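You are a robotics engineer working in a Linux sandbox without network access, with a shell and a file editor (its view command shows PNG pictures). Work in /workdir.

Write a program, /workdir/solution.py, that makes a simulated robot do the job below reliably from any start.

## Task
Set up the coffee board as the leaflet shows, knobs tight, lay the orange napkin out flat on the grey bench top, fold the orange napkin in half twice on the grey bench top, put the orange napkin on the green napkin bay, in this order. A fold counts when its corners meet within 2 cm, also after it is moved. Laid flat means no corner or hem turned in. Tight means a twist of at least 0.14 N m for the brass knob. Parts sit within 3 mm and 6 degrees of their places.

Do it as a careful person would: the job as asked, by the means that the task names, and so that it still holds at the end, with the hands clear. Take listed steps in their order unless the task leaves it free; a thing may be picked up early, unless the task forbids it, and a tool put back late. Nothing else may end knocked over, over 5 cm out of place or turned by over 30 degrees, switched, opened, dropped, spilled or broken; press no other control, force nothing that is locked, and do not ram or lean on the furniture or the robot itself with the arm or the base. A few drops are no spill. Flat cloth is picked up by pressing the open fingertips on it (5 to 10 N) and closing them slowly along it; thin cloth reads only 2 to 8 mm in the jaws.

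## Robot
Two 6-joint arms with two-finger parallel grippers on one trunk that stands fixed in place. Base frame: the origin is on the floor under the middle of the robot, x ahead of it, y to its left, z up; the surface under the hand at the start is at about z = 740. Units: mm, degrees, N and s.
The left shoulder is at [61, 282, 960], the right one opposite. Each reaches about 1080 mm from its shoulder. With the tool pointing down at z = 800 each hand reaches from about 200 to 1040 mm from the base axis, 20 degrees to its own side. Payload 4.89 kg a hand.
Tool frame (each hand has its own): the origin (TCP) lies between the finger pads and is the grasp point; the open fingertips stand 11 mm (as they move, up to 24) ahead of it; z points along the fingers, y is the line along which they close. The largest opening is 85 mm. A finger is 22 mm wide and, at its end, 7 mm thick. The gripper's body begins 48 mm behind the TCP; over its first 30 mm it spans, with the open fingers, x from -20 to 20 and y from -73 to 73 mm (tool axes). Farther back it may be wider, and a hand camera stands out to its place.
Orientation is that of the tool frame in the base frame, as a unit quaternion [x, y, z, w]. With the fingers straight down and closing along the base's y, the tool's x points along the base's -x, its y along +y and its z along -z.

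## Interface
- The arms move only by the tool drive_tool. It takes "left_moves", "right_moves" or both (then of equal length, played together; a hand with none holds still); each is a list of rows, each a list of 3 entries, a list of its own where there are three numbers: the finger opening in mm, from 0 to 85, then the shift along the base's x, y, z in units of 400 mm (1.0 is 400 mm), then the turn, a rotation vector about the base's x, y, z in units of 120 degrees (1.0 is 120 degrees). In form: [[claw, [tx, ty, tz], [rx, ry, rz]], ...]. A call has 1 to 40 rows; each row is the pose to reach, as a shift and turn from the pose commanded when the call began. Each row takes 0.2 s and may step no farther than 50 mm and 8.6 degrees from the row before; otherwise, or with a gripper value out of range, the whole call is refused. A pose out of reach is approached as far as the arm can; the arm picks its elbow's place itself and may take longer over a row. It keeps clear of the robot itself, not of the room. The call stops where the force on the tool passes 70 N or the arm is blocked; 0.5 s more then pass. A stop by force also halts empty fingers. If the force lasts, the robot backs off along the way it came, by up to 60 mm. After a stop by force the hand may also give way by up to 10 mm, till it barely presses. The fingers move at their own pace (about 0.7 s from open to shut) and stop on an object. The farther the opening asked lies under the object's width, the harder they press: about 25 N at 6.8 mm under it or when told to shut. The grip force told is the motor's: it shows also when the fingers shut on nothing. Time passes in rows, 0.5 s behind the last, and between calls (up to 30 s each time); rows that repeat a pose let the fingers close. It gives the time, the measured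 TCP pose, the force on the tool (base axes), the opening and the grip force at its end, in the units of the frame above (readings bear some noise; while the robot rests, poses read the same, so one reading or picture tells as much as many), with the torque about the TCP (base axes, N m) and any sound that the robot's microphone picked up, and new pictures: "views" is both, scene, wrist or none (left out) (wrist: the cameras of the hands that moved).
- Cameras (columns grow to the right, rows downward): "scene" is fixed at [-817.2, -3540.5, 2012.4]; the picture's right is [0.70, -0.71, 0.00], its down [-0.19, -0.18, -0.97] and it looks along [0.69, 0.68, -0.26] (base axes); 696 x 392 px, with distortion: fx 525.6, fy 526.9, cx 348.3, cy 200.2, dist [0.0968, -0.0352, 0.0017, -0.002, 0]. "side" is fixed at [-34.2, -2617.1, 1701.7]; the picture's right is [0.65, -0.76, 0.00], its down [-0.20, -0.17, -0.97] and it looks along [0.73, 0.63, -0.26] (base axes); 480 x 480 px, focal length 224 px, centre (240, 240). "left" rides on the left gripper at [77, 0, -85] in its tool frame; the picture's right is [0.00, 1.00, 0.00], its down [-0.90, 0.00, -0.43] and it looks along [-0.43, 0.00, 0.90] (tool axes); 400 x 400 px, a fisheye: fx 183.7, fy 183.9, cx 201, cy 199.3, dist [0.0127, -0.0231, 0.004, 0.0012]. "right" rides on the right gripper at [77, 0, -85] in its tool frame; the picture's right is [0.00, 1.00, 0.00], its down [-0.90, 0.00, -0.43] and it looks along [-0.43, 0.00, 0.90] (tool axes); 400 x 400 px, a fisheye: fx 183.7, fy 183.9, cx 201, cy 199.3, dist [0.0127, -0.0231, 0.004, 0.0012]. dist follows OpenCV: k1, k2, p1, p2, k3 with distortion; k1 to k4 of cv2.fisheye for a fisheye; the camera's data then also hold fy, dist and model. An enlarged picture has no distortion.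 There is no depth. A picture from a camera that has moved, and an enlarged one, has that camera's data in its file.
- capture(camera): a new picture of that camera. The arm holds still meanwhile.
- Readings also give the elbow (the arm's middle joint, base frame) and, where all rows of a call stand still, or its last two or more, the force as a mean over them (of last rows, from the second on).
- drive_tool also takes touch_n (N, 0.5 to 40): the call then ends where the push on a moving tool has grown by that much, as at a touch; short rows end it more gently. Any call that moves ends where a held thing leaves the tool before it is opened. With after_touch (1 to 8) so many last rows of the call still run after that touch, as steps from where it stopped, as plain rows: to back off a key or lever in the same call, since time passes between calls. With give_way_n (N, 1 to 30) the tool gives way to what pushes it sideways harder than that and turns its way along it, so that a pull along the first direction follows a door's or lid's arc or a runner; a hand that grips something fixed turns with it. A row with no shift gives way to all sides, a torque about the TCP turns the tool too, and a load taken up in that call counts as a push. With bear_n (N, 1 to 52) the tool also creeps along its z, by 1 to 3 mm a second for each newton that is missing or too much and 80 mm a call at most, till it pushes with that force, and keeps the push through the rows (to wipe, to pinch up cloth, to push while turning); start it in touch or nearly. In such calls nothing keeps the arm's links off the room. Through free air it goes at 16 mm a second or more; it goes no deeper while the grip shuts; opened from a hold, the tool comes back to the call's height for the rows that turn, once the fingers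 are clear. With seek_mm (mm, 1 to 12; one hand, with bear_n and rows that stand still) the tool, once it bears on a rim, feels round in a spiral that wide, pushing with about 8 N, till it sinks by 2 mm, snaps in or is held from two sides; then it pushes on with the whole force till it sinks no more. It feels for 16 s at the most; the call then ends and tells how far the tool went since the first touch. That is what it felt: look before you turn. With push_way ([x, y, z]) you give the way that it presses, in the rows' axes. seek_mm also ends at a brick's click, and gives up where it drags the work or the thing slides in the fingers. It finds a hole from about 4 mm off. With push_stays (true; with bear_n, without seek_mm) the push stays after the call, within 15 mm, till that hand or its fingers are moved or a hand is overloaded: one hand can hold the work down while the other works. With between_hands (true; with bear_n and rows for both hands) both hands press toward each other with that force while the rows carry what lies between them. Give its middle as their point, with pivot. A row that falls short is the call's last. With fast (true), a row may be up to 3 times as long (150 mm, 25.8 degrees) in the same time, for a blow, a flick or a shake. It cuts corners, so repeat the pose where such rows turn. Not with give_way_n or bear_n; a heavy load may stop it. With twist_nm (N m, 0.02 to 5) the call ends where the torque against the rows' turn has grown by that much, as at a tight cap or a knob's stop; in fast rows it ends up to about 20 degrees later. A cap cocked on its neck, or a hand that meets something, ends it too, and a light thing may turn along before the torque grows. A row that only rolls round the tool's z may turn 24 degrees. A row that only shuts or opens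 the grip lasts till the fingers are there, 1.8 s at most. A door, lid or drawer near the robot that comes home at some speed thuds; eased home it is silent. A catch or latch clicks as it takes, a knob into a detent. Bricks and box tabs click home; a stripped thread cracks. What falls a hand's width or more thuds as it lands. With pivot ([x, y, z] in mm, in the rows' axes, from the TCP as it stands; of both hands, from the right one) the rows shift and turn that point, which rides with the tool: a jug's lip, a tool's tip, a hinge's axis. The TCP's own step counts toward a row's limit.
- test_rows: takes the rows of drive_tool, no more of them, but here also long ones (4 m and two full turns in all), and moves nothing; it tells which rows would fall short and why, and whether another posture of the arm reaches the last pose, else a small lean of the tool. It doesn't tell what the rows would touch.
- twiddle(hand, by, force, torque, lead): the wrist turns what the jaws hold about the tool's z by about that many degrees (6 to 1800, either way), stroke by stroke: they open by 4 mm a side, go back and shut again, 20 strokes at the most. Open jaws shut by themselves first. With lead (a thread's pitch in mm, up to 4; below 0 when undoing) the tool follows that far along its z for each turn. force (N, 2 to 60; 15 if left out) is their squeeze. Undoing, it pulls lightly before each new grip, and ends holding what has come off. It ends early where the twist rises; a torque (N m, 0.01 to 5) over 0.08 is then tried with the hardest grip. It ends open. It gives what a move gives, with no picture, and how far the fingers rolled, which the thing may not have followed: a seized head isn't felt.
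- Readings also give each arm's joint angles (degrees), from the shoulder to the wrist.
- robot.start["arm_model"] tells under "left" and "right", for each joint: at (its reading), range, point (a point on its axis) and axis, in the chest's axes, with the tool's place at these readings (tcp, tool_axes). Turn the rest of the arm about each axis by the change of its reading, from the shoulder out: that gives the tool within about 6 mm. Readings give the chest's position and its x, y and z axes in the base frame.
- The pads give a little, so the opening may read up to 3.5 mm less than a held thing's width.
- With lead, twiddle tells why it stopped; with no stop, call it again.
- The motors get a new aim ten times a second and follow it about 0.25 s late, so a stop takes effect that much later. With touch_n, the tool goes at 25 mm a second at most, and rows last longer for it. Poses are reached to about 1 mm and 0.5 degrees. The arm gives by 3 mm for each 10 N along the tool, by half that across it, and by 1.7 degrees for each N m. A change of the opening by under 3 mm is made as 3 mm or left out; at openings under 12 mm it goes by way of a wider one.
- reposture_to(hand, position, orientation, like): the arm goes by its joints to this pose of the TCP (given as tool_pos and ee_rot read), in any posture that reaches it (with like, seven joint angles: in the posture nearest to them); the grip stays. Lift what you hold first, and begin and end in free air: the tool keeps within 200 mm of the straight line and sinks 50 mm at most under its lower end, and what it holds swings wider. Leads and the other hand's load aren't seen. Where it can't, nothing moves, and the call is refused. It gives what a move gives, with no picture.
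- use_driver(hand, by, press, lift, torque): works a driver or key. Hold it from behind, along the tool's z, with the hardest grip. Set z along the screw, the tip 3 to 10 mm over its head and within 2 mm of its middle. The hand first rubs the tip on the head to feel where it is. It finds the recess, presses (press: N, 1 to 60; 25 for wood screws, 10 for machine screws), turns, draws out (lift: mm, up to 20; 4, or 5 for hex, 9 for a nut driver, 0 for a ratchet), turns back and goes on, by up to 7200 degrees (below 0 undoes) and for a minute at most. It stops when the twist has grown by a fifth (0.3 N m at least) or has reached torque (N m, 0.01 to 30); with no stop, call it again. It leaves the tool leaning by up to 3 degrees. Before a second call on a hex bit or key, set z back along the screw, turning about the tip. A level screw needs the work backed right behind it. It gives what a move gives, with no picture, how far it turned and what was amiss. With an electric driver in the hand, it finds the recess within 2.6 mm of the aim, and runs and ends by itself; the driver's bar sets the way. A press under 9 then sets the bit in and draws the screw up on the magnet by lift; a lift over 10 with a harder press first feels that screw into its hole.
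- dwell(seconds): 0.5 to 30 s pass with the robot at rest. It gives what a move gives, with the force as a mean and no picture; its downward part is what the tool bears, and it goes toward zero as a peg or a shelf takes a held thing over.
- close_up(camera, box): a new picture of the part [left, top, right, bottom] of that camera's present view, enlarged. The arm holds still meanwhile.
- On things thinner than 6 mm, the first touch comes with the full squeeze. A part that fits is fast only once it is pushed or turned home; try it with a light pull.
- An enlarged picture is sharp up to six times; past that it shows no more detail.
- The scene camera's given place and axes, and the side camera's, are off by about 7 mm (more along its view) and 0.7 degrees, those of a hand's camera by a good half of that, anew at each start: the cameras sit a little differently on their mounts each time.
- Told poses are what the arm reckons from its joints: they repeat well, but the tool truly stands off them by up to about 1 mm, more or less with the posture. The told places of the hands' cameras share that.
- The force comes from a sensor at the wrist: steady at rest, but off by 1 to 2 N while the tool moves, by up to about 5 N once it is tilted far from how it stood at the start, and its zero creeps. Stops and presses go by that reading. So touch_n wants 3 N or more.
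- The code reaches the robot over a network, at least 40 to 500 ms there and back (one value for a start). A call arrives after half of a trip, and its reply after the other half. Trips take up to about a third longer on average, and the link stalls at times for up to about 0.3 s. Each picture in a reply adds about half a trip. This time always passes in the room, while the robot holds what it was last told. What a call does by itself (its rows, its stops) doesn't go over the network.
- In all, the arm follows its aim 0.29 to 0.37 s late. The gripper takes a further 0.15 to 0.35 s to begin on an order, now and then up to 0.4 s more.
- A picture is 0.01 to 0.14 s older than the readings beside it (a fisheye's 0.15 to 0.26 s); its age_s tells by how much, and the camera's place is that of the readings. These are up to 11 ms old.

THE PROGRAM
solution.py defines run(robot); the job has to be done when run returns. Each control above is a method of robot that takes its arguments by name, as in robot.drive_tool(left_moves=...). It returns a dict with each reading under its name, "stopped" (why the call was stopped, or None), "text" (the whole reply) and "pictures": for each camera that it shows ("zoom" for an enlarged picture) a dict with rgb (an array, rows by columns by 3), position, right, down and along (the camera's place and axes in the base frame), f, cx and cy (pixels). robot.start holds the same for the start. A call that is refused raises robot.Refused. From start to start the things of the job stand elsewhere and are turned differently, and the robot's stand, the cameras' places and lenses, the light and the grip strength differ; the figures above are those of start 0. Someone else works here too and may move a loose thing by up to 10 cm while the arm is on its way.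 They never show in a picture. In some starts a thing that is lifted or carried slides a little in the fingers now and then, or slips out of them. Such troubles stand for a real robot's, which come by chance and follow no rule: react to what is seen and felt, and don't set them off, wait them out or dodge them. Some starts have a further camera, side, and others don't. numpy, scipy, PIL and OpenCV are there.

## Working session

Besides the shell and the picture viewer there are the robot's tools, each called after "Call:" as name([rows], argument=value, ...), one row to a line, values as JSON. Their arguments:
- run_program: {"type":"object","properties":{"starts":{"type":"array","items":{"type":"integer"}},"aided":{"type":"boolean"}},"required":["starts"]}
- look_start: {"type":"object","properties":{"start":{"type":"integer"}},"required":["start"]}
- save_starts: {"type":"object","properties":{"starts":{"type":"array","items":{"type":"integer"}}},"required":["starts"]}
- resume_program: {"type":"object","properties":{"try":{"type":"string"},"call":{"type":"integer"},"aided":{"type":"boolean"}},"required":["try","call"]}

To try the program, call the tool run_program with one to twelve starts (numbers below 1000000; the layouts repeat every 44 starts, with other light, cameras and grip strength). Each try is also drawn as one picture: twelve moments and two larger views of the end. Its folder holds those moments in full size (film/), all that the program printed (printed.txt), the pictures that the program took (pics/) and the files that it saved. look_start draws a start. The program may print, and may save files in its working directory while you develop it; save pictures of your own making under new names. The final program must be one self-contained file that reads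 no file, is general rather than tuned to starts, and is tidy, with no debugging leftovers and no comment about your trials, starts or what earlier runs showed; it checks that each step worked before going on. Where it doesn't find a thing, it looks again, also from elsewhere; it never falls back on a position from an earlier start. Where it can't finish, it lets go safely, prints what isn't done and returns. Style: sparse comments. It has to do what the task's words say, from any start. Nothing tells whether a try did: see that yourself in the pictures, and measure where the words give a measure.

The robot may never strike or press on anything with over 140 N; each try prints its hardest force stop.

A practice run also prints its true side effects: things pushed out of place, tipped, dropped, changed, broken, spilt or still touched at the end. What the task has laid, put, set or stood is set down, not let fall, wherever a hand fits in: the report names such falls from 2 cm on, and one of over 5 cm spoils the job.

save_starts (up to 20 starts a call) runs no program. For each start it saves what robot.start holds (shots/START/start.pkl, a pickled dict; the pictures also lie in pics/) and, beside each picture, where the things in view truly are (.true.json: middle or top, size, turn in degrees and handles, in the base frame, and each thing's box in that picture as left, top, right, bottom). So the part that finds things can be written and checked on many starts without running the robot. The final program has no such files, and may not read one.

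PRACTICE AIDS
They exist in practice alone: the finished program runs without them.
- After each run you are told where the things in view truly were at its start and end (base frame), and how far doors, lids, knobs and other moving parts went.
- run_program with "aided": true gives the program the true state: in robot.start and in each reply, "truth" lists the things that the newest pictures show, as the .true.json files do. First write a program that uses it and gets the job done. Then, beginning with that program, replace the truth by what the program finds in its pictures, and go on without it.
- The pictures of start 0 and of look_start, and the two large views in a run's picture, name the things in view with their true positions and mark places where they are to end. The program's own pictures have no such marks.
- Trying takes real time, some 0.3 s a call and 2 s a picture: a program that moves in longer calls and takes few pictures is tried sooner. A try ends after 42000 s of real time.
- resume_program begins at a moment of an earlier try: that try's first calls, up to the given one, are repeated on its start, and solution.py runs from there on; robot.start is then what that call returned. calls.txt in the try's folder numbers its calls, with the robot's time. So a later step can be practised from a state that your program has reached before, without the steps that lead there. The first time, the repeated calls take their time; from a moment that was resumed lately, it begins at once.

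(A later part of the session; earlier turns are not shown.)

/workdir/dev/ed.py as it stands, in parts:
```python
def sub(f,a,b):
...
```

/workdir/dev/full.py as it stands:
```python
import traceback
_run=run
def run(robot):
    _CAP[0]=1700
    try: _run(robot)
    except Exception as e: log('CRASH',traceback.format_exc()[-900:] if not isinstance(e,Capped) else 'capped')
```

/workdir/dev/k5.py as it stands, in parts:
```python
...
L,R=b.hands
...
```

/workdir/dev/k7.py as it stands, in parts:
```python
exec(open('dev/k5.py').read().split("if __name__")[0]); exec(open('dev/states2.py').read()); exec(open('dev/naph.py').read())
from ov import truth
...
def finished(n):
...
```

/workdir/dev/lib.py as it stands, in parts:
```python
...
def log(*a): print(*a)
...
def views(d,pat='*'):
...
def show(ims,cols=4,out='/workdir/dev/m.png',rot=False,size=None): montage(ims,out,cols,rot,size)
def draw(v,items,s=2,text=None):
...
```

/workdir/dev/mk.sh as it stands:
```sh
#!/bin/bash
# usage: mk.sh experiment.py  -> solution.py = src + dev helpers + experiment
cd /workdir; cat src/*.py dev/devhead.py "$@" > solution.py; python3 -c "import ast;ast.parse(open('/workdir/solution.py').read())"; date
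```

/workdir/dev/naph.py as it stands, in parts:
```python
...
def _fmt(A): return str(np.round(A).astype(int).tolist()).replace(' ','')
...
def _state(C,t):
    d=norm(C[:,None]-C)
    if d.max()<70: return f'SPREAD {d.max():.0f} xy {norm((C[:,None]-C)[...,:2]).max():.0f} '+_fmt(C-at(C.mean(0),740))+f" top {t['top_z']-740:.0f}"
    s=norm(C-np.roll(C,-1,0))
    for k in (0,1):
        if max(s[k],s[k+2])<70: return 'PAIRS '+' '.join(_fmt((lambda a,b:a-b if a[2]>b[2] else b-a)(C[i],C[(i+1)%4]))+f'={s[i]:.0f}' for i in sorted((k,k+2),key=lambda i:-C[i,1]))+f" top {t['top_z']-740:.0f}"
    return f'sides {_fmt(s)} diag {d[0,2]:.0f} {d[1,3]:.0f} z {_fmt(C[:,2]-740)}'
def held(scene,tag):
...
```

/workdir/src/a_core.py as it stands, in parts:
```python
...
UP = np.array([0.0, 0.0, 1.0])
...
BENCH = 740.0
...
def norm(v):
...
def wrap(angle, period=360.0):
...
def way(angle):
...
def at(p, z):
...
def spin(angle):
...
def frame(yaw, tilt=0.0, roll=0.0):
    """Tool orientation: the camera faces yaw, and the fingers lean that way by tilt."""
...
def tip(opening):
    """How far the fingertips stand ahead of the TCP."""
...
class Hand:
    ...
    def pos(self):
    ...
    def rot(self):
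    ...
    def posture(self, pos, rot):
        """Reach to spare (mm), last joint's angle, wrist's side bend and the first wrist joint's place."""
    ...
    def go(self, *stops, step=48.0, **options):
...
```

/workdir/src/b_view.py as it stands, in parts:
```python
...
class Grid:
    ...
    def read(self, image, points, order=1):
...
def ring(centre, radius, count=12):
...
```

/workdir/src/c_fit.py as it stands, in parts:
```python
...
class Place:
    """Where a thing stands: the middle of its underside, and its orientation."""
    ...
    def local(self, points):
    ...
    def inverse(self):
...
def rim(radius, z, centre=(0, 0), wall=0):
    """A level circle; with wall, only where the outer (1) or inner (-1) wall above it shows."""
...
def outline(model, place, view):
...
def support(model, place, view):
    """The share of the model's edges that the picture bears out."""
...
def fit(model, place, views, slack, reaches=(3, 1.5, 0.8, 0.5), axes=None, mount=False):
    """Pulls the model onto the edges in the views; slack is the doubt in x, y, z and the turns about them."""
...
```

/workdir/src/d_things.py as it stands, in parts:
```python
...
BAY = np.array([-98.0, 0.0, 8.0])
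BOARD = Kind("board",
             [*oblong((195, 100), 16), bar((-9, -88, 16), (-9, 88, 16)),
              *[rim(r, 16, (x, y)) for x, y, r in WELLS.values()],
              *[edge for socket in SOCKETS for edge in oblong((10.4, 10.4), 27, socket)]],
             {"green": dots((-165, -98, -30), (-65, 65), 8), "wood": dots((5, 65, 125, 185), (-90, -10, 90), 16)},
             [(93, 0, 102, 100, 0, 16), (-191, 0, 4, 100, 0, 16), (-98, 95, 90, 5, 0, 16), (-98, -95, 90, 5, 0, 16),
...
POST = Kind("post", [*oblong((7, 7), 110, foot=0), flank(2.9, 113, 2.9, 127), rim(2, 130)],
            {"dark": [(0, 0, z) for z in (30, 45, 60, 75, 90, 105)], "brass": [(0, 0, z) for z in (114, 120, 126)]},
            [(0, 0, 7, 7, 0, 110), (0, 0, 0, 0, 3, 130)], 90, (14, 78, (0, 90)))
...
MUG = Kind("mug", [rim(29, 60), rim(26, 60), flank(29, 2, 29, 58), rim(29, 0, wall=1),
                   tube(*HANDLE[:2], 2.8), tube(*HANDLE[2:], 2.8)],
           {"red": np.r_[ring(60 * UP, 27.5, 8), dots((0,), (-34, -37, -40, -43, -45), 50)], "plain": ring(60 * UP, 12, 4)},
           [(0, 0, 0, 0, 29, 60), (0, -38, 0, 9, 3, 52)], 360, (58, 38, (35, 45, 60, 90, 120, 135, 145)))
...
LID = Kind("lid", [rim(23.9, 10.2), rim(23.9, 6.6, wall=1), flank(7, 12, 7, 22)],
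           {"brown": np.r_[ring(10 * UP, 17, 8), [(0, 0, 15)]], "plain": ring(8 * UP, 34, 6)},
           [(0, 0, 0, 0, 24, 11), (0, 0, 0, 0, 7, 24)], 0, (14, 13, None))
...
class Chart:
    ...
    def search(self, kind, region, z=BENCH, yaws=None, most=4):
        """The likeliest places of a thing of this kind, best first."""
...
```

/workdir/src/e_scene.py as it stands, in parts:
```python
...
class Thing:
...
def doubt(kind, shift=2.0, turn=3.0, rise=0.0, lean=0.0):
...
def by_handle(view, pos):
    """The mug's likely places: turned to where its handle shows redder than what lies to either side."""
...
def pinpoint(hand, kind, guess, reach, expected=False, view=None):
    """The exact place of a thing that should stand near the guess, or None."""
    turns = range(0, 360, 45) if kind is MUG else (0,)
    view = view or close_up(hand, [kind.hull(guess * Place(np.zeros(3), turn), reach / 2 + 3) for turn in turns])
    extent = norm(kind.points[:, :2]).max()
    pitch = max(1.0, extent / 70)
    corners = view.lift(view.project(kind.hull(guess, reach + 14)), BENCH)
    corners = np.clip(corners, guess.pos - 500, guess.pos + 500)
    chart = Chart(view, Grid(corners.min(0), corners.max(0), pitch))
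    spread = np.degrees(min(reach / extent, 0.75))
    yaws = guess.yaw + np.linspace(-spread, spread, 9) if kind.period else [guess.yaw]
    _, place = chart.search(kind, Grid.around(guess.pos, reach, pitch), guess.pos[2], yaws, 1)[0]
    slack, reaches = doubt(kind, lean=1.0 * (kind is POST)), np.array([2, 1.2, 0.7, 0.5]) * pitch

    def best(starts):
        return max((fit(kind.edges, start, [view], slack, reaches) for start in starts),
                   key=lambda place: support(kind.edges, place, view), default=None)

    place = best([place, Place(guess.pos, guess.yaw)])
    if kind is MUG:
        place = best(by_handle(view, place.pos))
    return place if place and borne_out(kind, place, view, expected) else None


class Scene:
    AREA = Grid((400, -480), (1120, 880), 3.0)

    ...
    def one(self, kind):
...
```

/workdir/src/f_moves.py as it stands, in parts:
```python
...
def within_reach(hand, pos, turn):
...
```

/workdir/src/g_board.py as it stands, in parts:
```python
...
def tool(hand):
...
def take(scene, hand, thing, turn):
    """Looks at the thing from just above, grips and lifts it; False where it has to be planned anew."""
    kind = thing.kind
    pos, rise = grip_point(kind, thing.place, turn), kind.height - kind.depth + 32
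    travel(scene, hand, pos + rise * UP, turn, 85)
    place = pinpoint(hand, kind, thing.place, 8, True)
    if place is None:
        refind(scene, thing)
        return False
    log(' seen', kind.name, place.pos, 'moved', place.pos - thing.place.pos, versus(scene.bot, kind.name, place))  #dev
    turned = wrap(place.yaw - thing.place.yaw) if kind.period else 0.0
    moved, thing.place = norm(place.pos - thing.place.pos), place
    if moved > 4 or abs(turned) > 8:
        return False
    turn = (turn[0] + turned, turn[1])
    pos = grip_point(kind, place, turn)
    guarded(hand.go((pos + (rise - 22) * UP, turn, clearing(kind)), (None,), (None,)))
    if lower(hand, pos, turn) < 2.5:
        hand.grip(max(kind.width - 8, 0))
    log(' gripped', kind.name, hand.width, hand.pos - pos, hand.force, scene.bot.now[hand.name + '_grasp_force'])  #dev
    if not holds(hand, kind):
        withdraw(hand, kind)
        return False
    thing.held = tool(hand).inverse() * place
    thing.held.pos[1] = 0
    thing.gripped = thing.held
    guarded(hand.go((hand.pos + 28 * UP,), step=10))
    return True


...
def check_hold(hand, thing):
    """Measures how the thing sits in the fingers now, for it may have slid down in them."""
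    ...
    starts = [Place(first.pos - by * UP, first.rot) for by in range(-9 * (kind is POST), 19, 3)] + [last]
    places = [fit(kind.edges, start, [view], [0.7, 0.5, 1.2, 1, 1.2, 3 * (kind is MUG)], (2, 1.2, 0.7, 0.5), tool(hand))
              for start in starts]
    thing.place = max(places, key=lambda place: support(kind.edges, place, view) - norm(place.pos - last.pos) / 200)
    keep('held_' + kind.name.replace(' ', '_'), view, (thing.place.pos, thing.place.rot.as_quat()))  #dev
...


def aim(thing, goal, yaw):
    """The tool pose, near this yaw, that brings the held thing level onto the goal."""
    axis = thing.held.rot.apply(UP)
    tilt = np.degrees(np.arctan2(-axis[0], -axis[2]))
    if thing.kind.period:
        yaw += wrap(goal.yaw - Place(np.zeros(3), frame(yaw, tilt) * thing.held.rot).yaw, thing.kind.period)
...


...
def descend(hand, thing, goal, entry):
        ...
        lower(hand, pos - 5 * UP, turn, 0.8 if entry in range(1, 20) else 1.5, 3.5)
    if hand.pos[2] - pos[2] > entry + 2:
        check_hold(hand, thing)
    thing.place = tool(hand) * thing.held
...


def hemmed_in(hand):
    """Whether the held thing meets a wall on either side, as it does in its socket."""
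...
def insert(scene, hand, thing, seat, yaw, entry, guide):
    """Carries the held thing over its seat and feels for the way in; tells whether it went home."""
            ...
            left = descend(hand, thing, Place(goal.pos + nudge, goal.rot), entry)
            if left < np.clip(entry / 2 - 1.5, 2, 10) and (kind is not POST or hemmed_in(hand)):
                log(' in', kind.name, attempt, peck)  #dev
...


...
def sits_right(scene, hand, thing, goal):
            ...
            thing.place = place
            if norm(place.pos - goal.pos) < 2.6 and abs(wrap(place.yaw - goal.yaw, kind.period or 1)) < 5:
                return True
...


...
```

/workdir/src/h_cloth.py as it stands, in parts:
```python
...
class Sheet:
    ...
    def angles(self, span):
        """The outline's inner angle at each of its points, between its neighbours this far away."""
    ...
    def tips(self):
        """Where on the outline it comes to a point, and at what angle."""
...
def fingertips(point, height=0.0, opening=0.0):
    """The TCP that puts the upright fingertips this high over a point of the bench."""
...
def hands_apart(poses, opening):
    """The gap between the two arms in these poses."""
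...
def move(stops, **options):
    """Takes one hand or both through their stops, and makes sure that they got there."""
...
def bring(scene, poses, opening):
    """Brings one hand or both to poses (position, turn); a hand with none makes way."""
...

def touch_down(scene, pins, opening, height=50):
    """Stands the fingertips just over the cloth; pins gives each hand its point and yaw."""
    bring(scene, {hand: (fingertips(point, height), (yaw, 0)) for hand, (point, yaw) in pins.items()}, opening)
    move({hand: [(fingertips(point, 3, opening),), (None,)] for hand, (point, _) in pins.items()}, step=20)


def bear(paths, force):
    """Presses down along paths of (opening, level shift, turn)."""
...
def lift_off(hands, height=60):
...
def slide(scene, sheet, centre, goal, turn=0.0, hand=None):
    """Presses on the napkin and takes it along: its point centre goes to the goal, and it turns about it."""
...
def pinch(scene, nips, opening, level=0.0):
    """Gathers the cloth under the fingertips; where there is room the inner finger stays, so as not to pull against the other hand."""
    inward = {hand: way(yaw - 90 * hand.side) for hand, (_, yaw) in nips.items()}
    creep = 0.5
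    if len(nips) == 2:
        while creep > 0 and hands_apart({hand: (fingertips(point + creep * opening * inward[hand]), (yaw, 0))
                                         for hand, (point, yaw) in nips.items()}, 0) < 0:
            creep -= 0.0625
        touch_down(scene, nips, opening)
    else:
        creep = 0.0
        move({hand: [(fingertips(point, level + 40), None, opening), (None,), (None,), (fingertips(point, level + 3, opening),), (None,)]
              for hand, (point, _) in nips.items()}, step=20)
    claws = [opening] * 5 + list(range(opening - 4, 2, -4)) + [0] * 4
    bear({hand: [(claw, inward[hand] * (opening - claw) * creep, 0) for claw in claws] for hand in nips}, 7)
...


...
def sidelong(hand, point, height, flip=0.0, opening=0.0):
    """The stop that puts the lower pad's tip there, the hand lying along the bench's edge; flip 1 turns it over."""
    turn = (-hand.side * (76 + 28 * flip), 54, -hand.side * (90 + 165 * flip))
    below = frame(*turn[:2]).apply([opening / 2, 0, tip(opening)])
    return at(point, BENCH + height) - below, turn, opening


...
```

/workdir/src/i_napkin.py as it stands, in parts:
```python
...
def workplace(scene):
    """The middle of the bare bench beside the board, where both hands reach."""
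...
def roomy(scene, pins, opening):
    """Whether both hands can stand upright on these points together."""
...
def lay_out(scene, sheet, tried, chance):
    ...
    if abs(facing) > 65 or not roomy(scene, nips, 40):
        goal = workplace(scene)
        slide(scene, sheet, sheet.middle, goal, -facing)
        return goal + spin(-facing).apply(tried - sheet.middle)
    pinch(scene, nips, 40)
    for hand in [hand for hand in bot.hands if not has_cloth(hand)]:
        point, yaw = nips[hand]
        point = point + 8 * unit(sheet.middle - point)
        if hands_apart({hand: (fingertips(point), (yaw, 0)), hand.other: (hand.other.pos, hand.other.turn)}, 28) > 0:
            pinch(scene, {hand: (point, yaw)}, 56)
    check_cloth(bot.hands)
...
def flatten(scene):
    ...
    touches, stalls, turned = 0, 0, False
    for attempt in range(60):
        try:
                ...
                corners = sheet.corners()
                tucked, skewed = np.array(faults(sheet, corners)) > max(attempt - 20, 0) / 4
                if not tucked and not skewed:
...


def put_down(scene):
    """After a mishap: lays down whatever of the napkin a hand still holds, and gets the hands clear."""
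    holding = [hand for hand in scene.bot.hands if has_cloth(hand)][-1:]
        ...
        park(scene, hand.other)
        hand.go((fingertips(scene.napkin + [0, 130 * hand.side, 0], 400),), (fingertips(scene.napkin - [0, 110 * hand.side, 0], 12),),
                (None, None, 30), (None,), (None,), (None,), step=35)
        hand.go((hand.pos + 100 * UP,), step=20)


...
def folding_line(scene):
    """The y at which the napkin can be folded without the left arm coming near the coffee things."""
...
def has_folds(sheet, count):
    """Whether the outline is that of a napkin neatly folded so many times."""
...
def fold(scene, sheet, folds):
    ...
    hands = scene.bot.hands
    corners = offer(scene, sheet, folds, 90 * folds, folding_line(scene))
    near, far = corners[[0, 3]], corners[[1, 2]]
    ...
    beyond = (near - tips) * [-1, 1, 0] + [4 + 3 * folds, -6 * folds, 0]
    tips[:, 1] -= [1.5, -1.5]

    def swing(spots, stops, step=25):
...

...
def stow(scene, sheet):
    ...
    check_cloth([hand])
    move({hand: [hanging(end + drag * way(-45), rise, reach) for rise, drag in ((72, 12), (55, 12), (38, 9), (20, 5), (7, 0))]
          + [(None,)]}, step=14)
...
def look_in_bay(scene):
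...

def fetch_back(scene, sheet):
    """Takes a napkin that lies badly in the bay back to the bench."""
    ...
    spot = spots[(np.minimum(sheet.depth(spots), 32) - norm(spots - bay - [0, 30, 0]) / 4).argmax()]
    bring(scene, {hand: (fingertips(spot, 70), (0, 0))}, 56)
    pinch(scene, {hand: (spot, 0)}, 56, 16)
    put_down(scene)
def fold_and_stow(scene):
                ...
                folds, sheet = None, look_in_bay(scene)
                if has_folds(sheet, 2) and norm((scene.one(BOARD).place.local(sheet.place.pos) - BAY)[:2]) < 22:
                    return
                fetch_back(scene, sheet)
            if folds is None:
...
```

```bash
cd /workdir && cat src/c_fit.py | sed -n 1,200p; ls runs/058_start7/*lid* runs/055_start15/*lid*
```

```text
# ---------------------------------------------------------------- edge models

class Place:
    """Where a thing stands: the middle of its underside, and its orientation."""

    def __init__(self, pos, rot=0.0):
        self.pos, self.rot = np.array(pos, float), rot if isinstance(rot, Rot) else spin(rot)

    @property
    def yaw(self):
        return heading(self.rot.apply([1, 0, 0]))

    @property
    def lean(self):
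        return np.degrees(np.arccos(np.clip(self.rot.apply(UP)[2], -1, 1)))

    def world(self, points):
        return np.asarray(points, float) @ self.rot.as_matrix().T + self.pos

    def local(self, points):
        return (np.asarray(points, float) - self.pos) @ self.rot.as_matrix()

    def __mul__(self, inner):
        return Place(self.world(inner.pos), self.rot * inner.rot)

    def inverse(self):
        return Place(self.local(np.zeros(3)), self.rot.inv())


def faced(points, along, *faces):
    """Edge points with their direction, seen wherever one of the adjoining faces is."""
    pairs = np.stack([points, points + 0.5 * unit(along)], 1)
    return lambda eye: pairs[np.any([(unit(eye - points) * face).sum(-1) > 0.08 for face in faces], 0)]


def rim(radius, z, centre=(0, 0), wall=0):
    """A level circle; with wall, only where the outer (1) or inner (-1) wall above it shows."""
    angles = np.linspace(0, 360, int(np.clip(2.2 * radius, 12, 48)), endpoint=False)
    return faced(at(centre, z) + radius * way(angles), way(angles + 90), wall * way(angles) if wall else UP)


def bar(a, b, *faces):
    a, b = np.array(a, float), np.array(b, float)
    count = int(np.clip(norm(b - a) / 3, 5, 24))
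    return faced(a + np.outer((np.arange(count) + 0.7) / (count + 0.4), b - a), b - a, *(faces or [UP]))


def oblong(half, z, centre=(0, 0), foot=None):
    """A level rectangle; with foot, also the block's edges down to that height."""
    corners = [at(np.multiply(half, signs) + centre, z) for signs in ((1, -1), (1, 1), (-1, 1), (-1, -1))]
    edges = []
    for k, corner in enumerate(corners):
        after = corners[(k + 1) % 4]
        edges.append(bar(corner, after))
        if foot is not None:
            edges.append(bar(corner, at(corner, foot), way(90 * k), way(90 * k - 90)))
        if foot == 0:
            edges.append(bar(at(corner, 0), at(after, 0), way(90 * k)))
    return edges


def flank(r0, z0, r1, z1):
    """The two outlines of a cone or cylinder."""
    def seen(eye):
        cosine = (r0 + (r1 - r0) / (z1 - z0) * (eye[2] - z0)) / norm(eye[:2])
        if abs(cosine) > 0.9:
            return np.zeros((0, 2, 3))
        sides = [way(heading(eye) + sign * np.degrees(np.arccos(cosine))) for sign in (1, -1)]
        return np.concatenate([bar(r0 * s + z0 * UP, r1 * s + z1 * UP, unit(eye))(eye) for s in sides])
    return seen


def tube(a, b, radius):
    def seen(eye):
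        side = radius * unit(np.cross(np.subtract(b, a), eye - a))
        return np.concatenate([bar(a + s, b + s, unit(eye - a))(eye) for s in (side, -side)])
    return seen


def outline(model, place, view):
    eye = place.local(view.eye)
    return np.concatenate([edge(eye) for edge in model])


def edge_profiles(view, pairs, reach):
    """Edge strength across each projected model edge, from reach (mm) before it to reach after it."""
    pixels = view.project(pairs)
    along = unit(pixels[:, 1] - pixels[:, 0])
    across, pixels = along[:, ::-1] * [1, -1], pixels[:, 0]
    scale = view.focal[0] / np.median(norm(pairs[:, 0] - view.eye))
    half = int(np.ceil(max(reach * scale, 1.5))) + 4
    steps = np.arange(-half, half + 1.0)
    line = pixels[:, None] + steps[:, None] * across[:, None]
    colours = np.mean([view.sample(line + k * along[:, None]) for k in (-2, -1, 0, 1, 2)], 0)
    slope = norm(ndimage.gaussian_filter1d(colours, 1.0, axis=1, order=1))
    strength = slope / (norm(colours).mean(1, keepdims=True) + 60)
    return pixels, across, steps[3:-3], strength[:, 3:-3], scale


def match(view, pairs, reach):
    """For each model edge point the picture's nearest strong edge, and a weight."""
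    pixels, across, steps, strength, scale = edge_profiles(view, pairs, reach)
    before, here, after = strength[:, :-2], strength[:, 1:-1], strength[:, 2:]
    merit = np.sqrt(here) * (here >= before) * (here > after) * np.exp(-0.8 * (steps[1:-1] / steps[-1]) ** 2)
    pick = np.arange(len(pairs)), merit.argmax(1)
    offset = steps[1:-1][pick[1]] + ((after - before) / np.maximum(2 * (2 * here - before - after), 1e-9))[pick]
    weight = np.clip(here[pick] / 0.02 - 0.3, 0, 1) * (merit[pick] > 0) * view.shows(pairs[:, 0])
    offset = np.where(weight > 0, offset, 0)
    return pixels + offset[:, None] * across, across, weight, np.abs(offset) < max(1.0, 0.4 * scale)


def support(model, place, view):
    """The share of the model's edges that the picture bears out."""
    pairs = place.world(outline(model, place, view))
    _, _, weight, near = match(view, pairs, 0.6)
    seen = view.shows(pairs[:, 0])
    return float((weight * near).sum() / max(seen.sum(), 0.5 * len(seen)))


def fit(model, place, views, slack, reaches=(3, 1.5, 0.8, 0.5), axes=None, mount=False):
    """Pulls the model onto the edges in the views; slack is the doubt in x, y, z and the turns about them."""
    axes = axes or Place(place.pos)
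    hand = views[0].hand
    slack = np.r_[slack, [3, 3, 3, 0.5, 0.5, 0.5] if mount else np.zeros(6)]
    free, change = np.flatnonzero(slack), np.zeros(12)

    def moved(change):
        for view in views if mount else ():
            view.mounted(change[6:])
        return axes * Place(change[:3], Rot.from_rotvec(change[3:6], degrees=True)) * axes.inverse() * place

    def misses(change):
        trial = moved(change)
        return np.concatenate([((view.project(trial.world(pairs[:, 0])) - found[0]) * found[1]).sum(1)
                               for view, pairs, found in zip(views, edges, matches)])

    change[6:] = hand.mount
    for reach in reaches:
        trial = moved(change)
        edges = [outline(model, trial, view) for view in views]
        matches = [match(view, trial.world(pairs), reach) for view, pairs in zip(views, edges)]
        sure = np.concatenate([found[2] for found in matches])
        width = np.concatenate([np.full(len(pairs), max(0.5, 0.3 * reach * view.focal[0] / norm(trial.pos - view.eye)))
                                for view, pairs in zip(views, edges)])
        start = misses(change)
        slopes = np.column_stack([(misses(change + 0.01 * np.eye(12)[k]) - start) / 0.01 for k in free])
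        step = np.zeros(len(free))
        for _ in range(6):
            weight = sure / (1 + ((start + slopes @ step) / width) ** 2) / (4 * width ** 2)
            step = -np.linalg.solve(slopes.T @ (slopes * weight[:, None]) + np.diag(slack[free] ** -2.0),
                                    slopes.T @ (weight * start) + change[free] / slack[free] ** 2)
        change[free] += step
    if mount:
        hand.mount = change[6:]
    return moved(change)


runs/055_start15/v016_lid.pkl
runs/055_start15/v095_lid.pkl
runs/055_start15/v096_held_lid.pkl
runs/055_start15/v099_held_lid.pkl
runs/055_start15/v100_held_lid.pkl
runs/055_start15/v102_lid.pkl
runs/058_start7/v016_lid.pkl
runs/058_start7/v095_lid.pkl
runs/058_start7/v096_held_lid.pkl
runs/058_start7/v099_held_lid.pkl
runs/058_start7/v103_lid.pkl
```

```bash
cd /workdir && cat > dev/l1.py <<'EOF'
exec(open('dev/lib.py').read())
ims=[]
for d in sorted(glob.glob('runs/05[58]_start*')):
    vs=[v for v in views(d,'lid') if v.tag=='lid']
    if len(vs)<3: continue
    v=vs[-1]; pl=Place(v.extra[0],Rot.from_quat(v.extra[1]))
    if pl.pos[2]<770: continue
    t=re.findall(r'after lid.*truetilt (\d+)',open(d+'/log.txt').read())
    starts=[pl]+[Place(pl.pos+3*UP,Rot.from_rotvec(8*way(a),degrees=True)) for a in range(0,360,60)]
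    F=[fit(LID.edges,s,[v],[2,2,.5,3,3,0],(2,1.2,.7,.5)) for s in starts]
    S=[support(LID.edges,f,v) for f in F]; k=int(np.argmax(S))
    print(d[5:],t,'level',round(support(LID.edges,pl,v),2),'best',round(S[k],2),round(F[k].lean,1),[f'{s:.2f}/{f.lean:.0f}' for s,f in zip(S,F)])
    if t and int(t[-1])>2 or len(ims)<2: ims+=[draw(v,[(LID.edges,pl)],1,d[5:]),draw(v,[(LID.edges,F[k])],1)]
show(ims,4,size=380)
EOF
python3 dev/l1.py
```

```text
055_start1 ['0'] level 0.84 best 0.85 0.2 ['0.85/0', '0.60/7', '0.78/4', '0.62/7', '0.63/6', '0.61/8', '0.74/4']
055_start10 ['0'] level 0.88 best 0.9 0.4 ['0.90/0', '0.65/8', '0.68/5', '0.62/7', '0.66/8', '0.64/6', '0.72/4']
055_start12 ['0'] level 0.87 best 0.89 0.4 ['0.89/0', '0.61/8', '0.70/5', '0.68/8', '0.55/8', '0.57/6', '0.70/5']
055_start14 ['0'] level 0.83 best 0.82 0.6 ['0.82/1', '0.62/7', '0.72/5', '0.70/6', '0.51/8', '0.59/7', '0.68/6']
055_start15 ['9'] level 0.65 best 0.87 6.0 ['0.87/6', '0.69/8', '0.86/9', '0.87/7', '0.75/7', '0.60/6', '0.51/5']
055_start21 ['0'] level 0.8 best 0.79 0.4 ['0.79/0', '0.57/8', '0.71/5', '0.63/7', '0.50/10', '0.54/5', '0.65/5']
055_start3 ['0'] level 0.81 best 0.81 0.7 ['0.81/1', '0.63/8', '0.62/5', '0.66/8', '0.58/9', '0.56/6', '0.60/8']
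055_start8 ['0'] level 0.87 best 0.86 0.4 ['0.86/0', '0.61/7', '0.73/5', '0.59/7', '0.55/7', '0.63/6', '0.61/6']
055_start9 ['0'] level 0.84 best 0.85 0.5 ['0.85/0', '0.59/8', '0.72/6', '0.69/8', '0.54/9', '0.62/6', '0.60/7']
058_start13 ['0'] level 0.89 best 0.91 0.2 ['0.91/0', '0.62/8', '0.53/6', '0.63/7', '0.61/7', '0.61/6', '0.72/4']
058_start15 ['0'] level 0.83 best 0.83 0.4 ['0.83/0', '0.59/8', '0.65/5', '0.62/7', '0.55/10', '0.58/6', '0.58/7']
058_start16 ['0'] level 0.82 best 0.85 0.5 ['0.85/0', '0.54/8', '0.66/5', '0.68/8', '0.58/9', '0.55/7', '0.68/5']
058_start17 ['3'] level 0.79 best 0.85 1.4 ['0.78/1', '0.64/5', '0.65/5', '0.69/5', '0.84/2', '0.85/1', '0.80/2']
058_start18 ['0'] level 0.88 best 0.84 0.7 ['0.84/1', '0.61/8', '0.72/5', '0.67/7', '0.57/6', '0.54/7', '0.56/8']
058_start19 ['0'] level 0.85 best 0.84 0.2 ['0.84/0', '0.67/8', '0.69/5', '0.69/8', '0.62/7', '0.65/6', '0.72/5']
058_start2 ['0'] level 0.83 best 0.84 0.3 ['0.84/0', '0.56/8', '0.68/6', '0.68/8', '0.56/7', '0.59/5', '0.59/7']
058_start20 ['0'] level 0.9 best 0.87 0.2 ['0.87/0', '0.62/8', '0.69/4', '0.70/8', '0.60/9', '0.60/6', '0.74/4']
058_start3 ['0'] level 0.83 best 0.82 0.4 ['0.82/0', '0.57/8', '0.63/5', '0.63/7', '0.57/8', '0.59/8', '0.62/8']
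058_start7 ['9'] level 0.8 best 0.95 8.6 ['0.84/2', '0.93/9', '0.95/9', '0.65/6', '0.79/5', '0.69/4', '0.56/5']
058_start9 ['0'] level 0.88 best 0.89 0.2 ['0.89/0', '0.62/8', '0.63/8', '0.65/7', '0.63/7', '0.66/5', '0.56/7']
```

View /workdir/dev/m.png

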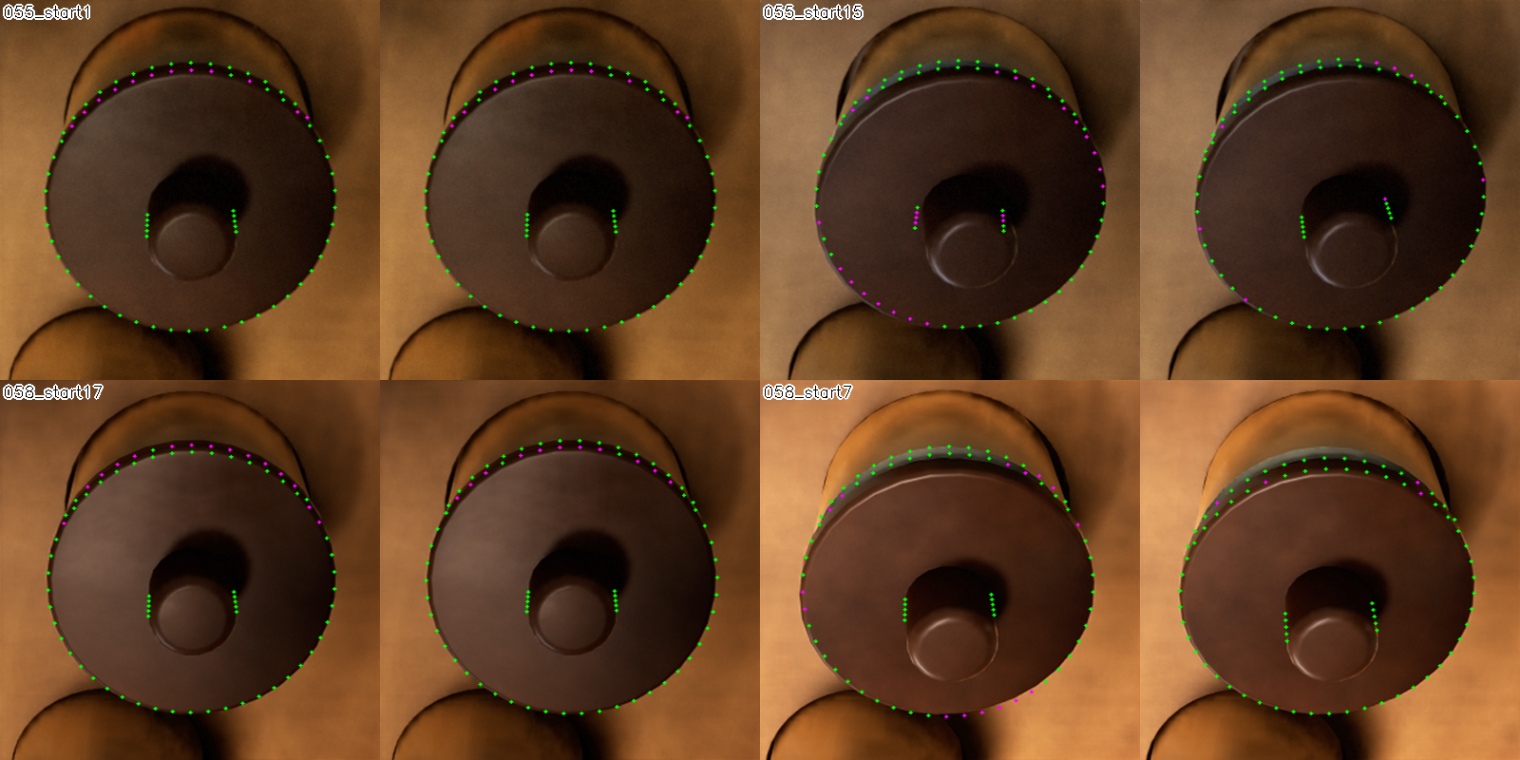

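```bash
cd /workdir && cat > dev/l2.py <<'EOF'
import re,glob,numpy as np
num=lambda s:np.array([float(x) for x in s.split()])
for d in sorted(glob.glob('runs/05[589]_start*')+glob.glob('runs/06*')):
    t=open(d+'/log.txt').read()
    if 'route lid' not in t: continue
    a=re.findall(r'after sugar pot \[(.*?)\]',t)[-1]; ys=float(re.findall(r'route sugar pot \w+ \[.*?\] \[\s*(\S+)',t)[-1])
    u=t[t.rfind('route lid'):]; y=np.radians(float(re.search(r'route lid \w+ \[.*?\] \[\s*(\S+)',u)[1])); R=np.array([[np.cos(y),np.sin(y),0],[-np.sin(y),np.cos(y),0],[0,0,1]])
    g=re.search(r'guide \[(.*?)\]',u)[1]; h=re.search(r'held lid \S+ change \[(.*?)\]',u)[1]; dn=re.findall(r'down lid \[(.*?)\]',u); al=re.findall(r'after lid \[(.*?)\]',u)
    f=lambda s:np.round(R@num(s),1)
    print(d[5:],round(ys),round(np.degrees(y)),'pot',f(a)[:2],'guide',f(g)[:2],'held',f(h),'down',[f(x).tolist() for x in dn],'after',f(al[-1])[:2])
EOF
python3 dev/l2.py
```

```text
055_start1 -41 -71 pot [ 0.3 -0.6] guide [ 0.1 -0.4] held [ 0.6 -0.7  0.5] down [[-0.1, -0.1, -0.4]] after [-0.4 -0.5]
055_start10 -47 -77 pot [-0.2 -0.7] guide [-0.2 -0.4] held [-0.1  0.2 -2.3] down [[0.3, -0.2, -2.6]] after [-1.4 -0.5]
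055_start12 -46 -76 pot [0.  0.1] guide [-0.2  0.2] held [-0.1  0.2  0.4] down [[0.1, -0.1, -0.6]] after [-0.7  0.4]
055_start14 -43 -73 pot [ 0.1 -0.5] guide [-0.1 -0.3] held [ 1.1 -0.  -7.4] down [[-0.5, 0.4, 4.7]] after [-1.4 -0.7]
055_start15 -45 -75 pot [-0.8 -0.3] guide [-1.1 -0.1] held [ 1.  -1.1 -1.3] down [[-1.7, 0.7, 6.2]] after [0.2 1. ]
055_start21 -50 -80 pot [-0.4 -0.8] guide [-0.7 -0.4] held [ 0.2 -0.9  0.4] down [[0.2, 0.6, -0.4]] after [-0.6  0.2]
055_start3 -47 -77 pot [ 0.3 -0.1] guide [-0.2 -0.1] held [ 0.6 -0.2 -1.6] down [[-0.1, 0.9, -1.9]] after [-1.1  0.7]
055_start8 -42 -72 pot [ 0.2 -0.6] guide [-0.1 -0.5] held [-0.1  0.3  0.1] down [[-0.1, 0.0, -0.5]] after [-0.4 -0.5]
055_start9 -48 -78 pot [ 0.2 -0.3] guide [-0.3 -0.2] held [ 0.3 -0.5  0.3] down [[-0.1, 0.1, -0.5]] after [-0.9 -0.2]
058_start13 -46 -76 pot [-0.4 -0. ] guide [-0.5  0.2] held [-0.3 -0.   0.4] down [[0.6, 0.8, -0.6]] after [-0.4  0.9]
058_start15 -45 -75 pot [-0.1  0. ] guide [-0.5  0.3] held [-0.1 -0.3  0.3] down [[-0.4, -0.4, -0.2]] after [-0.6 -0.1]
058_start16 -46 -76 pot [-0.1 -0.6] guide [-0.3 -0.4] held [ 0.6 -0.  -1.3] down [[-0.1, 0.1, -2.2]] after [-1.3 -0.1]
058_start17 -42 -72 pot [-0.7 -0.2] guide [-0.9  0.1] held [-0.7 -0.4  0. ] down [[0.2, 0.5, 5.1], [0.1, -0.6, 0.7]] after [-0.2 -0.1]
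058_start18 -47 -77 pot [-0.5  0.1] guide [-0.9  0.3] held [ 0.4  0.1 -1.3] down [[0.2, -0.3, -1.9]] after [-1.2 -0.2]
058_start19 -44 -74 pot [-0.5 -1. ] guide [-0.8 -0.8] held [-0.1 -0.1  0. ] down [[0.1, 0.1, -0.6]] after [-1.  -0.6]
058_start2 -46 -76 pot [ 0.3 -0.2] guide [-0.2 -0. ] held [ 0.1 -0.2  0.2] down [[0.3, -0.1, -0.6]] after [-0.4  0.1]
058_start20 -45 -75 pot [ 0.4 -0.8] guide [ 0.3 -0.7] held [0.  0.  0.5] down [[-0.2, -0.0, -0.2]] after [ 0.1 -0.5]
058_start3 -47 -77 pot [ 0.3 -0.3] guide [-0.2 -0.1] held [-0.1 -0.4  0.1] down [[0.1, 0.3, -0.8]] after [-1.  -0.3]
058_start7 -46 -76 pot [-0.4 -0.8] guide [-0.4 -0.5] held [ 0.7  0.2 -1.3] down [[-0.8, -0.3, 4.3], [0.3, 0.2, 3.9], [0.6, -0.3, 2.1], [0.7, 0.3, -0.6]] after [ 0.  -0.5]
058_start9 -48 -78 pot [-0.7 -0.6] guide [-1.  -0.2] held [-0.4 -0.7  0.1] down [[-0.1, 0.5, 5.4], [0.4, -0.3, 4.4], [0.0, 0.3, -0.5]] after [0.1 0. ]
```

```bash
cd /workdir && grep -E "^ after .*truetilt ([2-9]|[1-9][0-9])" runs/05[58]*/log.txt | cut -c1-150; grep -h -E "^ after " runs/05[58]*/log.txt | wc -l; for f in runs/0{1,5}*/log.txt; do grep -H "left the tool" $f | sed -E "s/: trouble a move was stopped: stopped in (row [0-9]+).*measured one/ \1/; s/'size': \[[^]]*\], //" | cut -c1-230; done; grep -l "route lid" runs/*/log.txt | wc -l; grep -h "^ gripped" runs/0{1,5}*/log.txt | wc -l
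```

```text
runs/055_start15/log.txt: after lid [1.02 0.03 0.  ] 0.0 [err [-1.8, -0.9, 1.7] yaw 10.3 truetilt 9]
runs/058_start17/log.txt: after lid [-0.17  0.12  0.  ] 0.0 [err [0.4, -1.2, 1.7] yaw 11.9 truetilt 3]
runs/058_start7/log.txt: after lid [-0.47 -0.12  0.  ] 0.0 [err [0.9, 0.3, 2.7] yaw 11.7 truetilt 9]
258
runs/017_start0/log.txt row 1 50.0 [648.6 606.9 832.6] [{'name': 'enamel mug', 'centre': [649.0, 608.0, 770.0], 'yaw': 154.0, 'tilt': 0, 'foot_top_z': [740.0, 800.0]}]
runs/017_start4/log.txt row 7 60.3 [951.3 -88.6 958.5] [{'name': 'stand bridge', 'centre': [998.0, -164.0, 745.0], 'yaw': -123.0, 'tilt': 0, 'foot_top_z': [740.0, 750.0]}]
runs/055_start10/log.txt row 5 66.4 [626.7 324.7 957.3] [{'name': 'coffee dripper', 'centre': [613.0, 343.0, 771.0], 'yaw': -17.0, 'tilt': 0, 'foot_top_z': [740.0, 802.0]}]
runs/055_start21/log.txt row 3 59.2 [759.5 121.2 786.9] [{'name': 'stand bridge', 'centre': [760.0, 121.0, 745.0], 'yaw': -81.0, 'tilt': 0, 'foot_top_z': [740.0, 750.0]}]
runs/055_start8/log.txt row 3 47.4 [510.5 447.3 826.1] [{'name': 'enamel mug', 'centre': [518.0, 446.0, 770.0], 'yaw': 20.0, 'tilt': 0, 'foot_top_z': [740.0, 800.0]}]
runs/058_start8/log.txt row 7 13.1 [698.1 -77.5 928.1] [{'name': 'brass knob', 'centre': [765.0, -206.0, 748.0], 'yaw': 6.0, 'tilt': 0, 'foot_top_z': [740.0, 757.0]}, {'name': 'brass knob', 'centre': [824.0, -288.0, 748.0], 'size'
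runs/058_start8/log.txt row 8 38.4 [610.2 278.  851.3] [{'name': 'sugar pot', 'centre': [554.0, 437.0, 763.0], 'yaw': 162.0, 'tilt': 90, 'foot_top_z': [735.0, 792.0]}]
31
520
```

```bash
cd /workdir && cat dev/ed.py && cat > /tmp/e.py <<'EOF'
import sys; sys.path.insert(0,'dev')
from ed import sub
sub('src/h_cloth.py','''    turn = (-hand.side * (76 + 28 * flip), 54, -hand.side * (90 + 165 * flip))
''','''    across = np.interp(point[1] * hand.side, (-190, -110), (1, 0))  # reaching across, the wrist nears the bench and its stop
    turn = (-hand.side * (76 + 28 * flip), 54 - 5 * across, -hand.side * (90 + (165 - 12 * across) * flip))
''')
sub('src/h_cloth.py','''def touch_down(scene, pins, opening, height=50):
    """Stands the fingertips just over the cloth; pins gives each hand its point and yaw."""
    bring(scene, {hand: (fingertips(point, height), (yaw, 0)) for hand, (point, yaw) in pins.items()}, opening)
    move({hand: [(fingertips(point, 3, opening),), (None,)] for hand, (point, _) in pins.items()}, step=20)
''','''def touch_down(scene, pins, opening, height=50, level=0.0):
    """Stands the fingertips just over the cloth; pins gives each hand its point and yaw."""
    bring(scene, {hand: (fingertips(point, level + height), (yaw, 0)) for hand, (point, yaw) in pins.items()}, opening)
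    move({hand: [(fingertips(point, level + 3, opening),), (None,)] for hand, (point, _) in pins.items()}, step=20)
''')
sub('src/h_cloth.py','''    creep = 0.5
    if len(nips) == 2:
        while creep > 0 and hands_apart({hand: (fingertips(point + creep * opening * inward[hand]), (yaw, 0))
                                         for hand, (point, yaw) in nips.items()}, 0) < 0:
            creep -= 0.0625
        touch_down(scene, nips, opening)
    else:
        creep = 0.0
        move({hand: [(fingertips(point, level + 40), None, opening), (None,), (None,), (fingertips(point, level + 3, opening),), (None,)]
              for hand, (point, _) in nips.items()}, step=20)
''','''    creep = (len(nips) - 1) / 2
    while creep > 0 and hands_apart({hand: (fingertips(point + creep * opening * inward[hand]), (yaw, 0))
                                     for hand, (point, yaw) in nips.items()}, 0) < 0:
        creep -= 0.0625
    touch_down(scene, nips, opening, level=level)
''')
sub('src/i_napkin.py','''        goal = workplace(scene)
        slide(scene, sheet, sheet.middle, goal, -facing)
''','''        goal = workplace(scene)
        squared = {hand: (goal + spin(-facing).apply(point - sheet.middle), yaw - facing) for hand, (point, yaw) in nips.items()}
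        if norm(goal - sheet.middle) < 120 and not roomy(scene, squared, 44):
            hand = bot.hands[sheet.angles(24)[list(ends)].argmin()]
            pinch(scene, {hand: nips[hand]}, 40)
            put_down(scene)
            return np.zeros((1, 3))
        slide(scene, sheet, sheet.middle, goal, -facing)
''')
sub('src/i_napkin.py','''        hand.go((fingertips(scene.napkin + [0, 130 * hand.side, 0], 400),), (fingertips(scene.napkin - [0, 110 * hand.side, 0], 12),),
                (None, None, 30), (None,), (None,), (None,), step=35)
''','''        hand.go(*[(within_reach(hand, fingertips(scene.napkin + [x, y * hand.side, 0], height), (0, 0)),)
                  for x, y, height in ((-115, -150, 400), (-115, -150, 345), (110, 100, 12))],
                (None, None, 30), (None,), (None,), (None,), step=35)
''')
sub('src/i_napkin.py','''"""After a mishap: lays down whatever of the napkin a hand still holds, and gets the hands clear."""''','''"""Lays whatever of the napkin one hand still holds out lengthwise, and gets the hands clear."""''')
sub('src/i_napkin.py','''    bring(scene, {hand: (fingertips(spot, 70), (0, 0))}, 56)
''','')
sub('src/i_napkin.py','''folds, 90 * folds, folding_line(scene))''','''folds, 90 * folds, folding_line(scene) + 64 * folds)''')
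sub('src/i_napkin.py','''    tips[:, 1] -= [1.5, -1.5]
''','''    tips[:, 1] -= np.array([1.5, -1.5]) * (1 + folds)
''')
sub('src/i_napkin.py','''max(attempt - 20, 0) / 4''','''max(attempt - 32, 0) / 4''')
sub('src/i_napkin.py','''for attempt in range(60):''','''for attempt in range(70):''')
sub('src/i_napkin.py','''(20, 5), (7, 0))]''','''(20, 5), (5, 0))]''')
sub('src/i_napkin.py','''def fetch_back(scene, sheet):''','''def press_corners(scene, sheet):
    """Presses the loose corners down, which curl up where the pads held them."""
    hand, outward = scene.bot.left, way(135 + sheet.place.yaw)
    touch_down(scene, {hand: (sheet.outline[(sheet.outline @ outward).argmax()] - 22 * outward, -45)}, 16, level=12)
    bear({hand: [(16, np.zeros(3), 0)] * 4}, 5)
    lift_off([hand])
    held(scene, 'pressed')  #dev


def lies_in_bay(scene, sheet):
    return has_folds(sheet, 2) and norm((scene.one(BOARD).place.local(sheet.place.pos) - BAY)[:2]) < 22


def fetch_back(scene, sheet):''')
sub('src/i_napkin.py','''                if has_folds(sheet, 2) and norm((scene.one(BOARD).place.local(sheet.place.pos) - BAY)[:2]) < 22:
                    return
''','''                if lies_in_bay(scene, sheet):
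                    press_corners(scene, sheet)
                    sheet = look_in_bay(scene)
                if lies_in_bay(scene, sheet):
                    return
''')
# lid
sub('src/g_board.py','''    places = [fit(kind.edges, start, [view], [0.7, 0.5, 1.2, 1, 1.2, 3 * (kind is MUG)], (2, 1.2, 0.7, 0.5), tool(hand))
              for start in starts]
''','''    slack, axes = [0.7, 0.5, 1.2, 1, 1.2, 3 * (kind is MUG)], tool(hand)
    if kind is LID:
        # Held by its short knob, it tips between the pads where its plug meets the rim.
        slack, axes = [0.15, 0.3, 1.2, 0.3, 2.5, 0], tool(hand) * Place((tip(kind.width) - 5) * UP)
        starts += [axes * Place(np.zeros(3), Rot.from_euler("y", by, degrees=True)) * axes.inverse() * last for by in (-9, -5, 5, 9)]
    places = [fit(kind.edges, start, [view], slack, (2, 1.2, 0.7, 0.5), axes) for start in starts]
''')
sub('src/g_board.py','''    if hand.pos[2] - pos[2] > entry + 2:
''','''    if hand.pos[2] - pos[2] > entry + 2 or thing.kind is LID:
''')
sub('src/g_board.py','''            if left < np.clip(entry / 2 - 1.5, 2, 10) and (kind is not POST or hemmed_in(hand)):''','''            if kind is LID and thing.place.lean > 3.5:
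                continue
            if left < np.clip(entry / 2 - 1.5, 2, 10) and (kind is not POST or hemmed_in(hand)):''')
sub('src/g_board.py','''            if norm(place.pos - goal.pos) < 2.6 and abs(wrap(place.yaw - goal.yaw, kind.period or 1)) < 5:''','''            if norm(place.pos - goal.pos) < 2.6 and abs(wrap(place.yaw - goal.yaw, kind.period or 1)) < 5 and place.lean < 4:''')
sub('src/g_board.py','''    thing.held.pos[1] = 0
''','''    axis = thing.held.rot.apply(UP)
    thing.held = Place(thing.held.pos * [1, 0, 1], Rot.from_rotvec(np.cross(axis, axis * [1, 0, 1])) * thing.held.rot)
''')
sub('src/e_scene.py','''        place = best(by_handle(view, place.pos))
''','''        place = best(by_handle(view, place.pos))
    if kind is LID and guess.pos[2] > BENCH + 20:
        slack = doubt(kind, rise=0.5, lean=3)
        place = best([place, guess] + [Place(place.pos + 3 * UP, Rot.from_rotvec(8 * axis, degrees=True))
                                       for axis in ring(np.zeros(3), 1, 6) if guess.lean < 3])
''')
sub('dev/naph.py',"_fmt(C-at(C.mean(0),740))+","_fmt(C-at(C.mean(0),740))+_fmt(C.mean(0)[:2])+")
EOF
python3 /tmp/e.py; cat > dev/k10.py <<'EOF'
exec(open("dev/k7.py").read().rsplit("if __name__",1)[0])
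for n in (4,19,2,8,33,12,13,18,38,27,3,7,30):
  sc=finished(n); B=sc.one(BOARD).place; y=folding_line(sc); out=[]
  for f in (0,1):
    yl=y+110; yr=yl-(220,88)[f]
    p,t,_=sidelong(L,(sc.front-13,yl-15),-44,0,78); j=L.posture(p,frame(*t))[3]
    P=lambda h,y,fl:np.array(h.posture(*(lambda a:(a[0],frame(*a[1])))(sidelong(h,(sc.front-13+203*fl,y),17,fl)))[:3])
    out+=['room',round(np.hypot(max(sc.front+4-j[0],0),j[2]-740)),P(L,yl-20,1),P(R,yr,1)]
    p,t,_=sidelong(R,(sc.front-13,yr+15),-44,0,78); j=R.posture(p,frame(*t))[3]; out+=[round(np.hypot(max(sc.front+4-j[0],0),j[2]-740))]
  print(n,sc.front+4,round(y-B.pos[1]),round(y+110),*out)
EOF
python3 dev/k10.py; grep -h "^ after post" runs/058*/log.txt | head -3; grep -n "def ring" -A4 src/*.py
```

```text
def sub(f,a,b):
    f='/workdir/'+f; s=open(f).read(); assert s.count(a)==1,(f,a,s.count(a)); open(f,'w').write(s.replace(a,b))
4 525.0 -550 -191 room 95 [ 101. -166.  -48.] [172. 110.  38.] 284 room 95 [ 101. -166.  -48.] [205. 120.  44.] 258
19 425.0 -510 -162 room 86 [ 202. -168.  -49.] [277. 108.  37.] 291 room 86 [ 202. -168.  -49.] [278. 120.  44.] 263
2 475.0 -510 -156 room 91 [ 163. -166.  -49.] [231. 110.  39.] 285 room 91 [ 163. -166.  -49.] [260. 122.  45.] 252
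8 425.0 -500 -160 room 86 [ 203. -168.  -49.] [278. 108.  37.] 291 room 86 [ 203. -168.  -49.] [277. 120.  44.] 262
33 425.0 -490 -160 room 86 [ 203. -168.  -49.] [278. 108.  37.] 291 room 86 [ 203. -168.  -49.] [277. 120.  44.] 262
12 475.0 -480 -166 room 92 [ 157. -166.  -49.] [228. 110.  38.] 286 room 92 [ 157. -166.  -49.] [259. 121.  45.] 256
13 425.0 -480 -149 room 85 [ 210. -169.  -50.] [282. 109.  38.] 290 room 85 [ 210. -169.  -50.] [276. 121.  45.] 257
18 425.0 -520 -137 room 84 [ 217. -169.  -51.] [285. 110.  38.] 288 room 84 [ 217. -169.  -51.] [275. 123.  45.] 252
38 425.0 -530 -124 room 83 [ 225. -169.  -51.] [289. 111.  39.] 287 room 83 [ 225. -169.  -51.] [273. 124.  46.] 245
27 425.0 -530 -98 room 83 [ 240. -170.  -53.] [291. 113.  40.] 282 room 83 [ 240. -170.  -53.] [272. 127.  47.] 231
3 425.0 -530 -72 room 90 [ 253. -167.  -54.] [285. 116.  42.] 276 room 90 [ 253. -167.  -54.] [272. 131.  49.] 214
7 425.0 -510 49 room 142 [ 289. -149.  -53.] [272. 129.  48.] 221 room 142 [ 289. -149.  -53.] [286. 148.  53.] 137
30 425.0 -530 50 room 143 [ 288. -149.  -53.] [272. 129.  48.] 221 room 143 [ 288. -149.  -53.] [286. 148.  53.] 136
 after post [ 0.94 -0.23  0.  ] 0.12 [err [-0.2, 0.1, 0.0] yaw 0.3 truetilt 0]
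 after post [-1.31  0.07  0.  ] 0.22 [err [0.5, -0.3, 0.0] yaw -0.7 truetilt 0]
 after post [-0.79 -0.29  0.  ] -0.03 [err [-0.0, -0.1, 0.0] yaw 0.3 truetilt 0]
src/b_view.py:156:def ring(centre, radius, count=12):
src/b_view.py-157-    return np.asarray(centre, float) + radius * way(np.arange(count) * 360.0 / count)
src/b_view.py-158-
src/b_view.py-159-
```

```bash
cd /workdir && python3 -c "
import sys; sys.path.insert(0,'dev')
from ed import sub
sub('src/h_cloth.py','(-190, -110), (1, 0)','(-190, -90), (1, 0)')"
dev/mk.sh dev/naph.py dev/full.py; python3 -m pyflakes solution.py 2>&1 | head
```

```text
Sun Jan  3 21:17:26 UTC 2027
python3.13: No module named pyflakes
```

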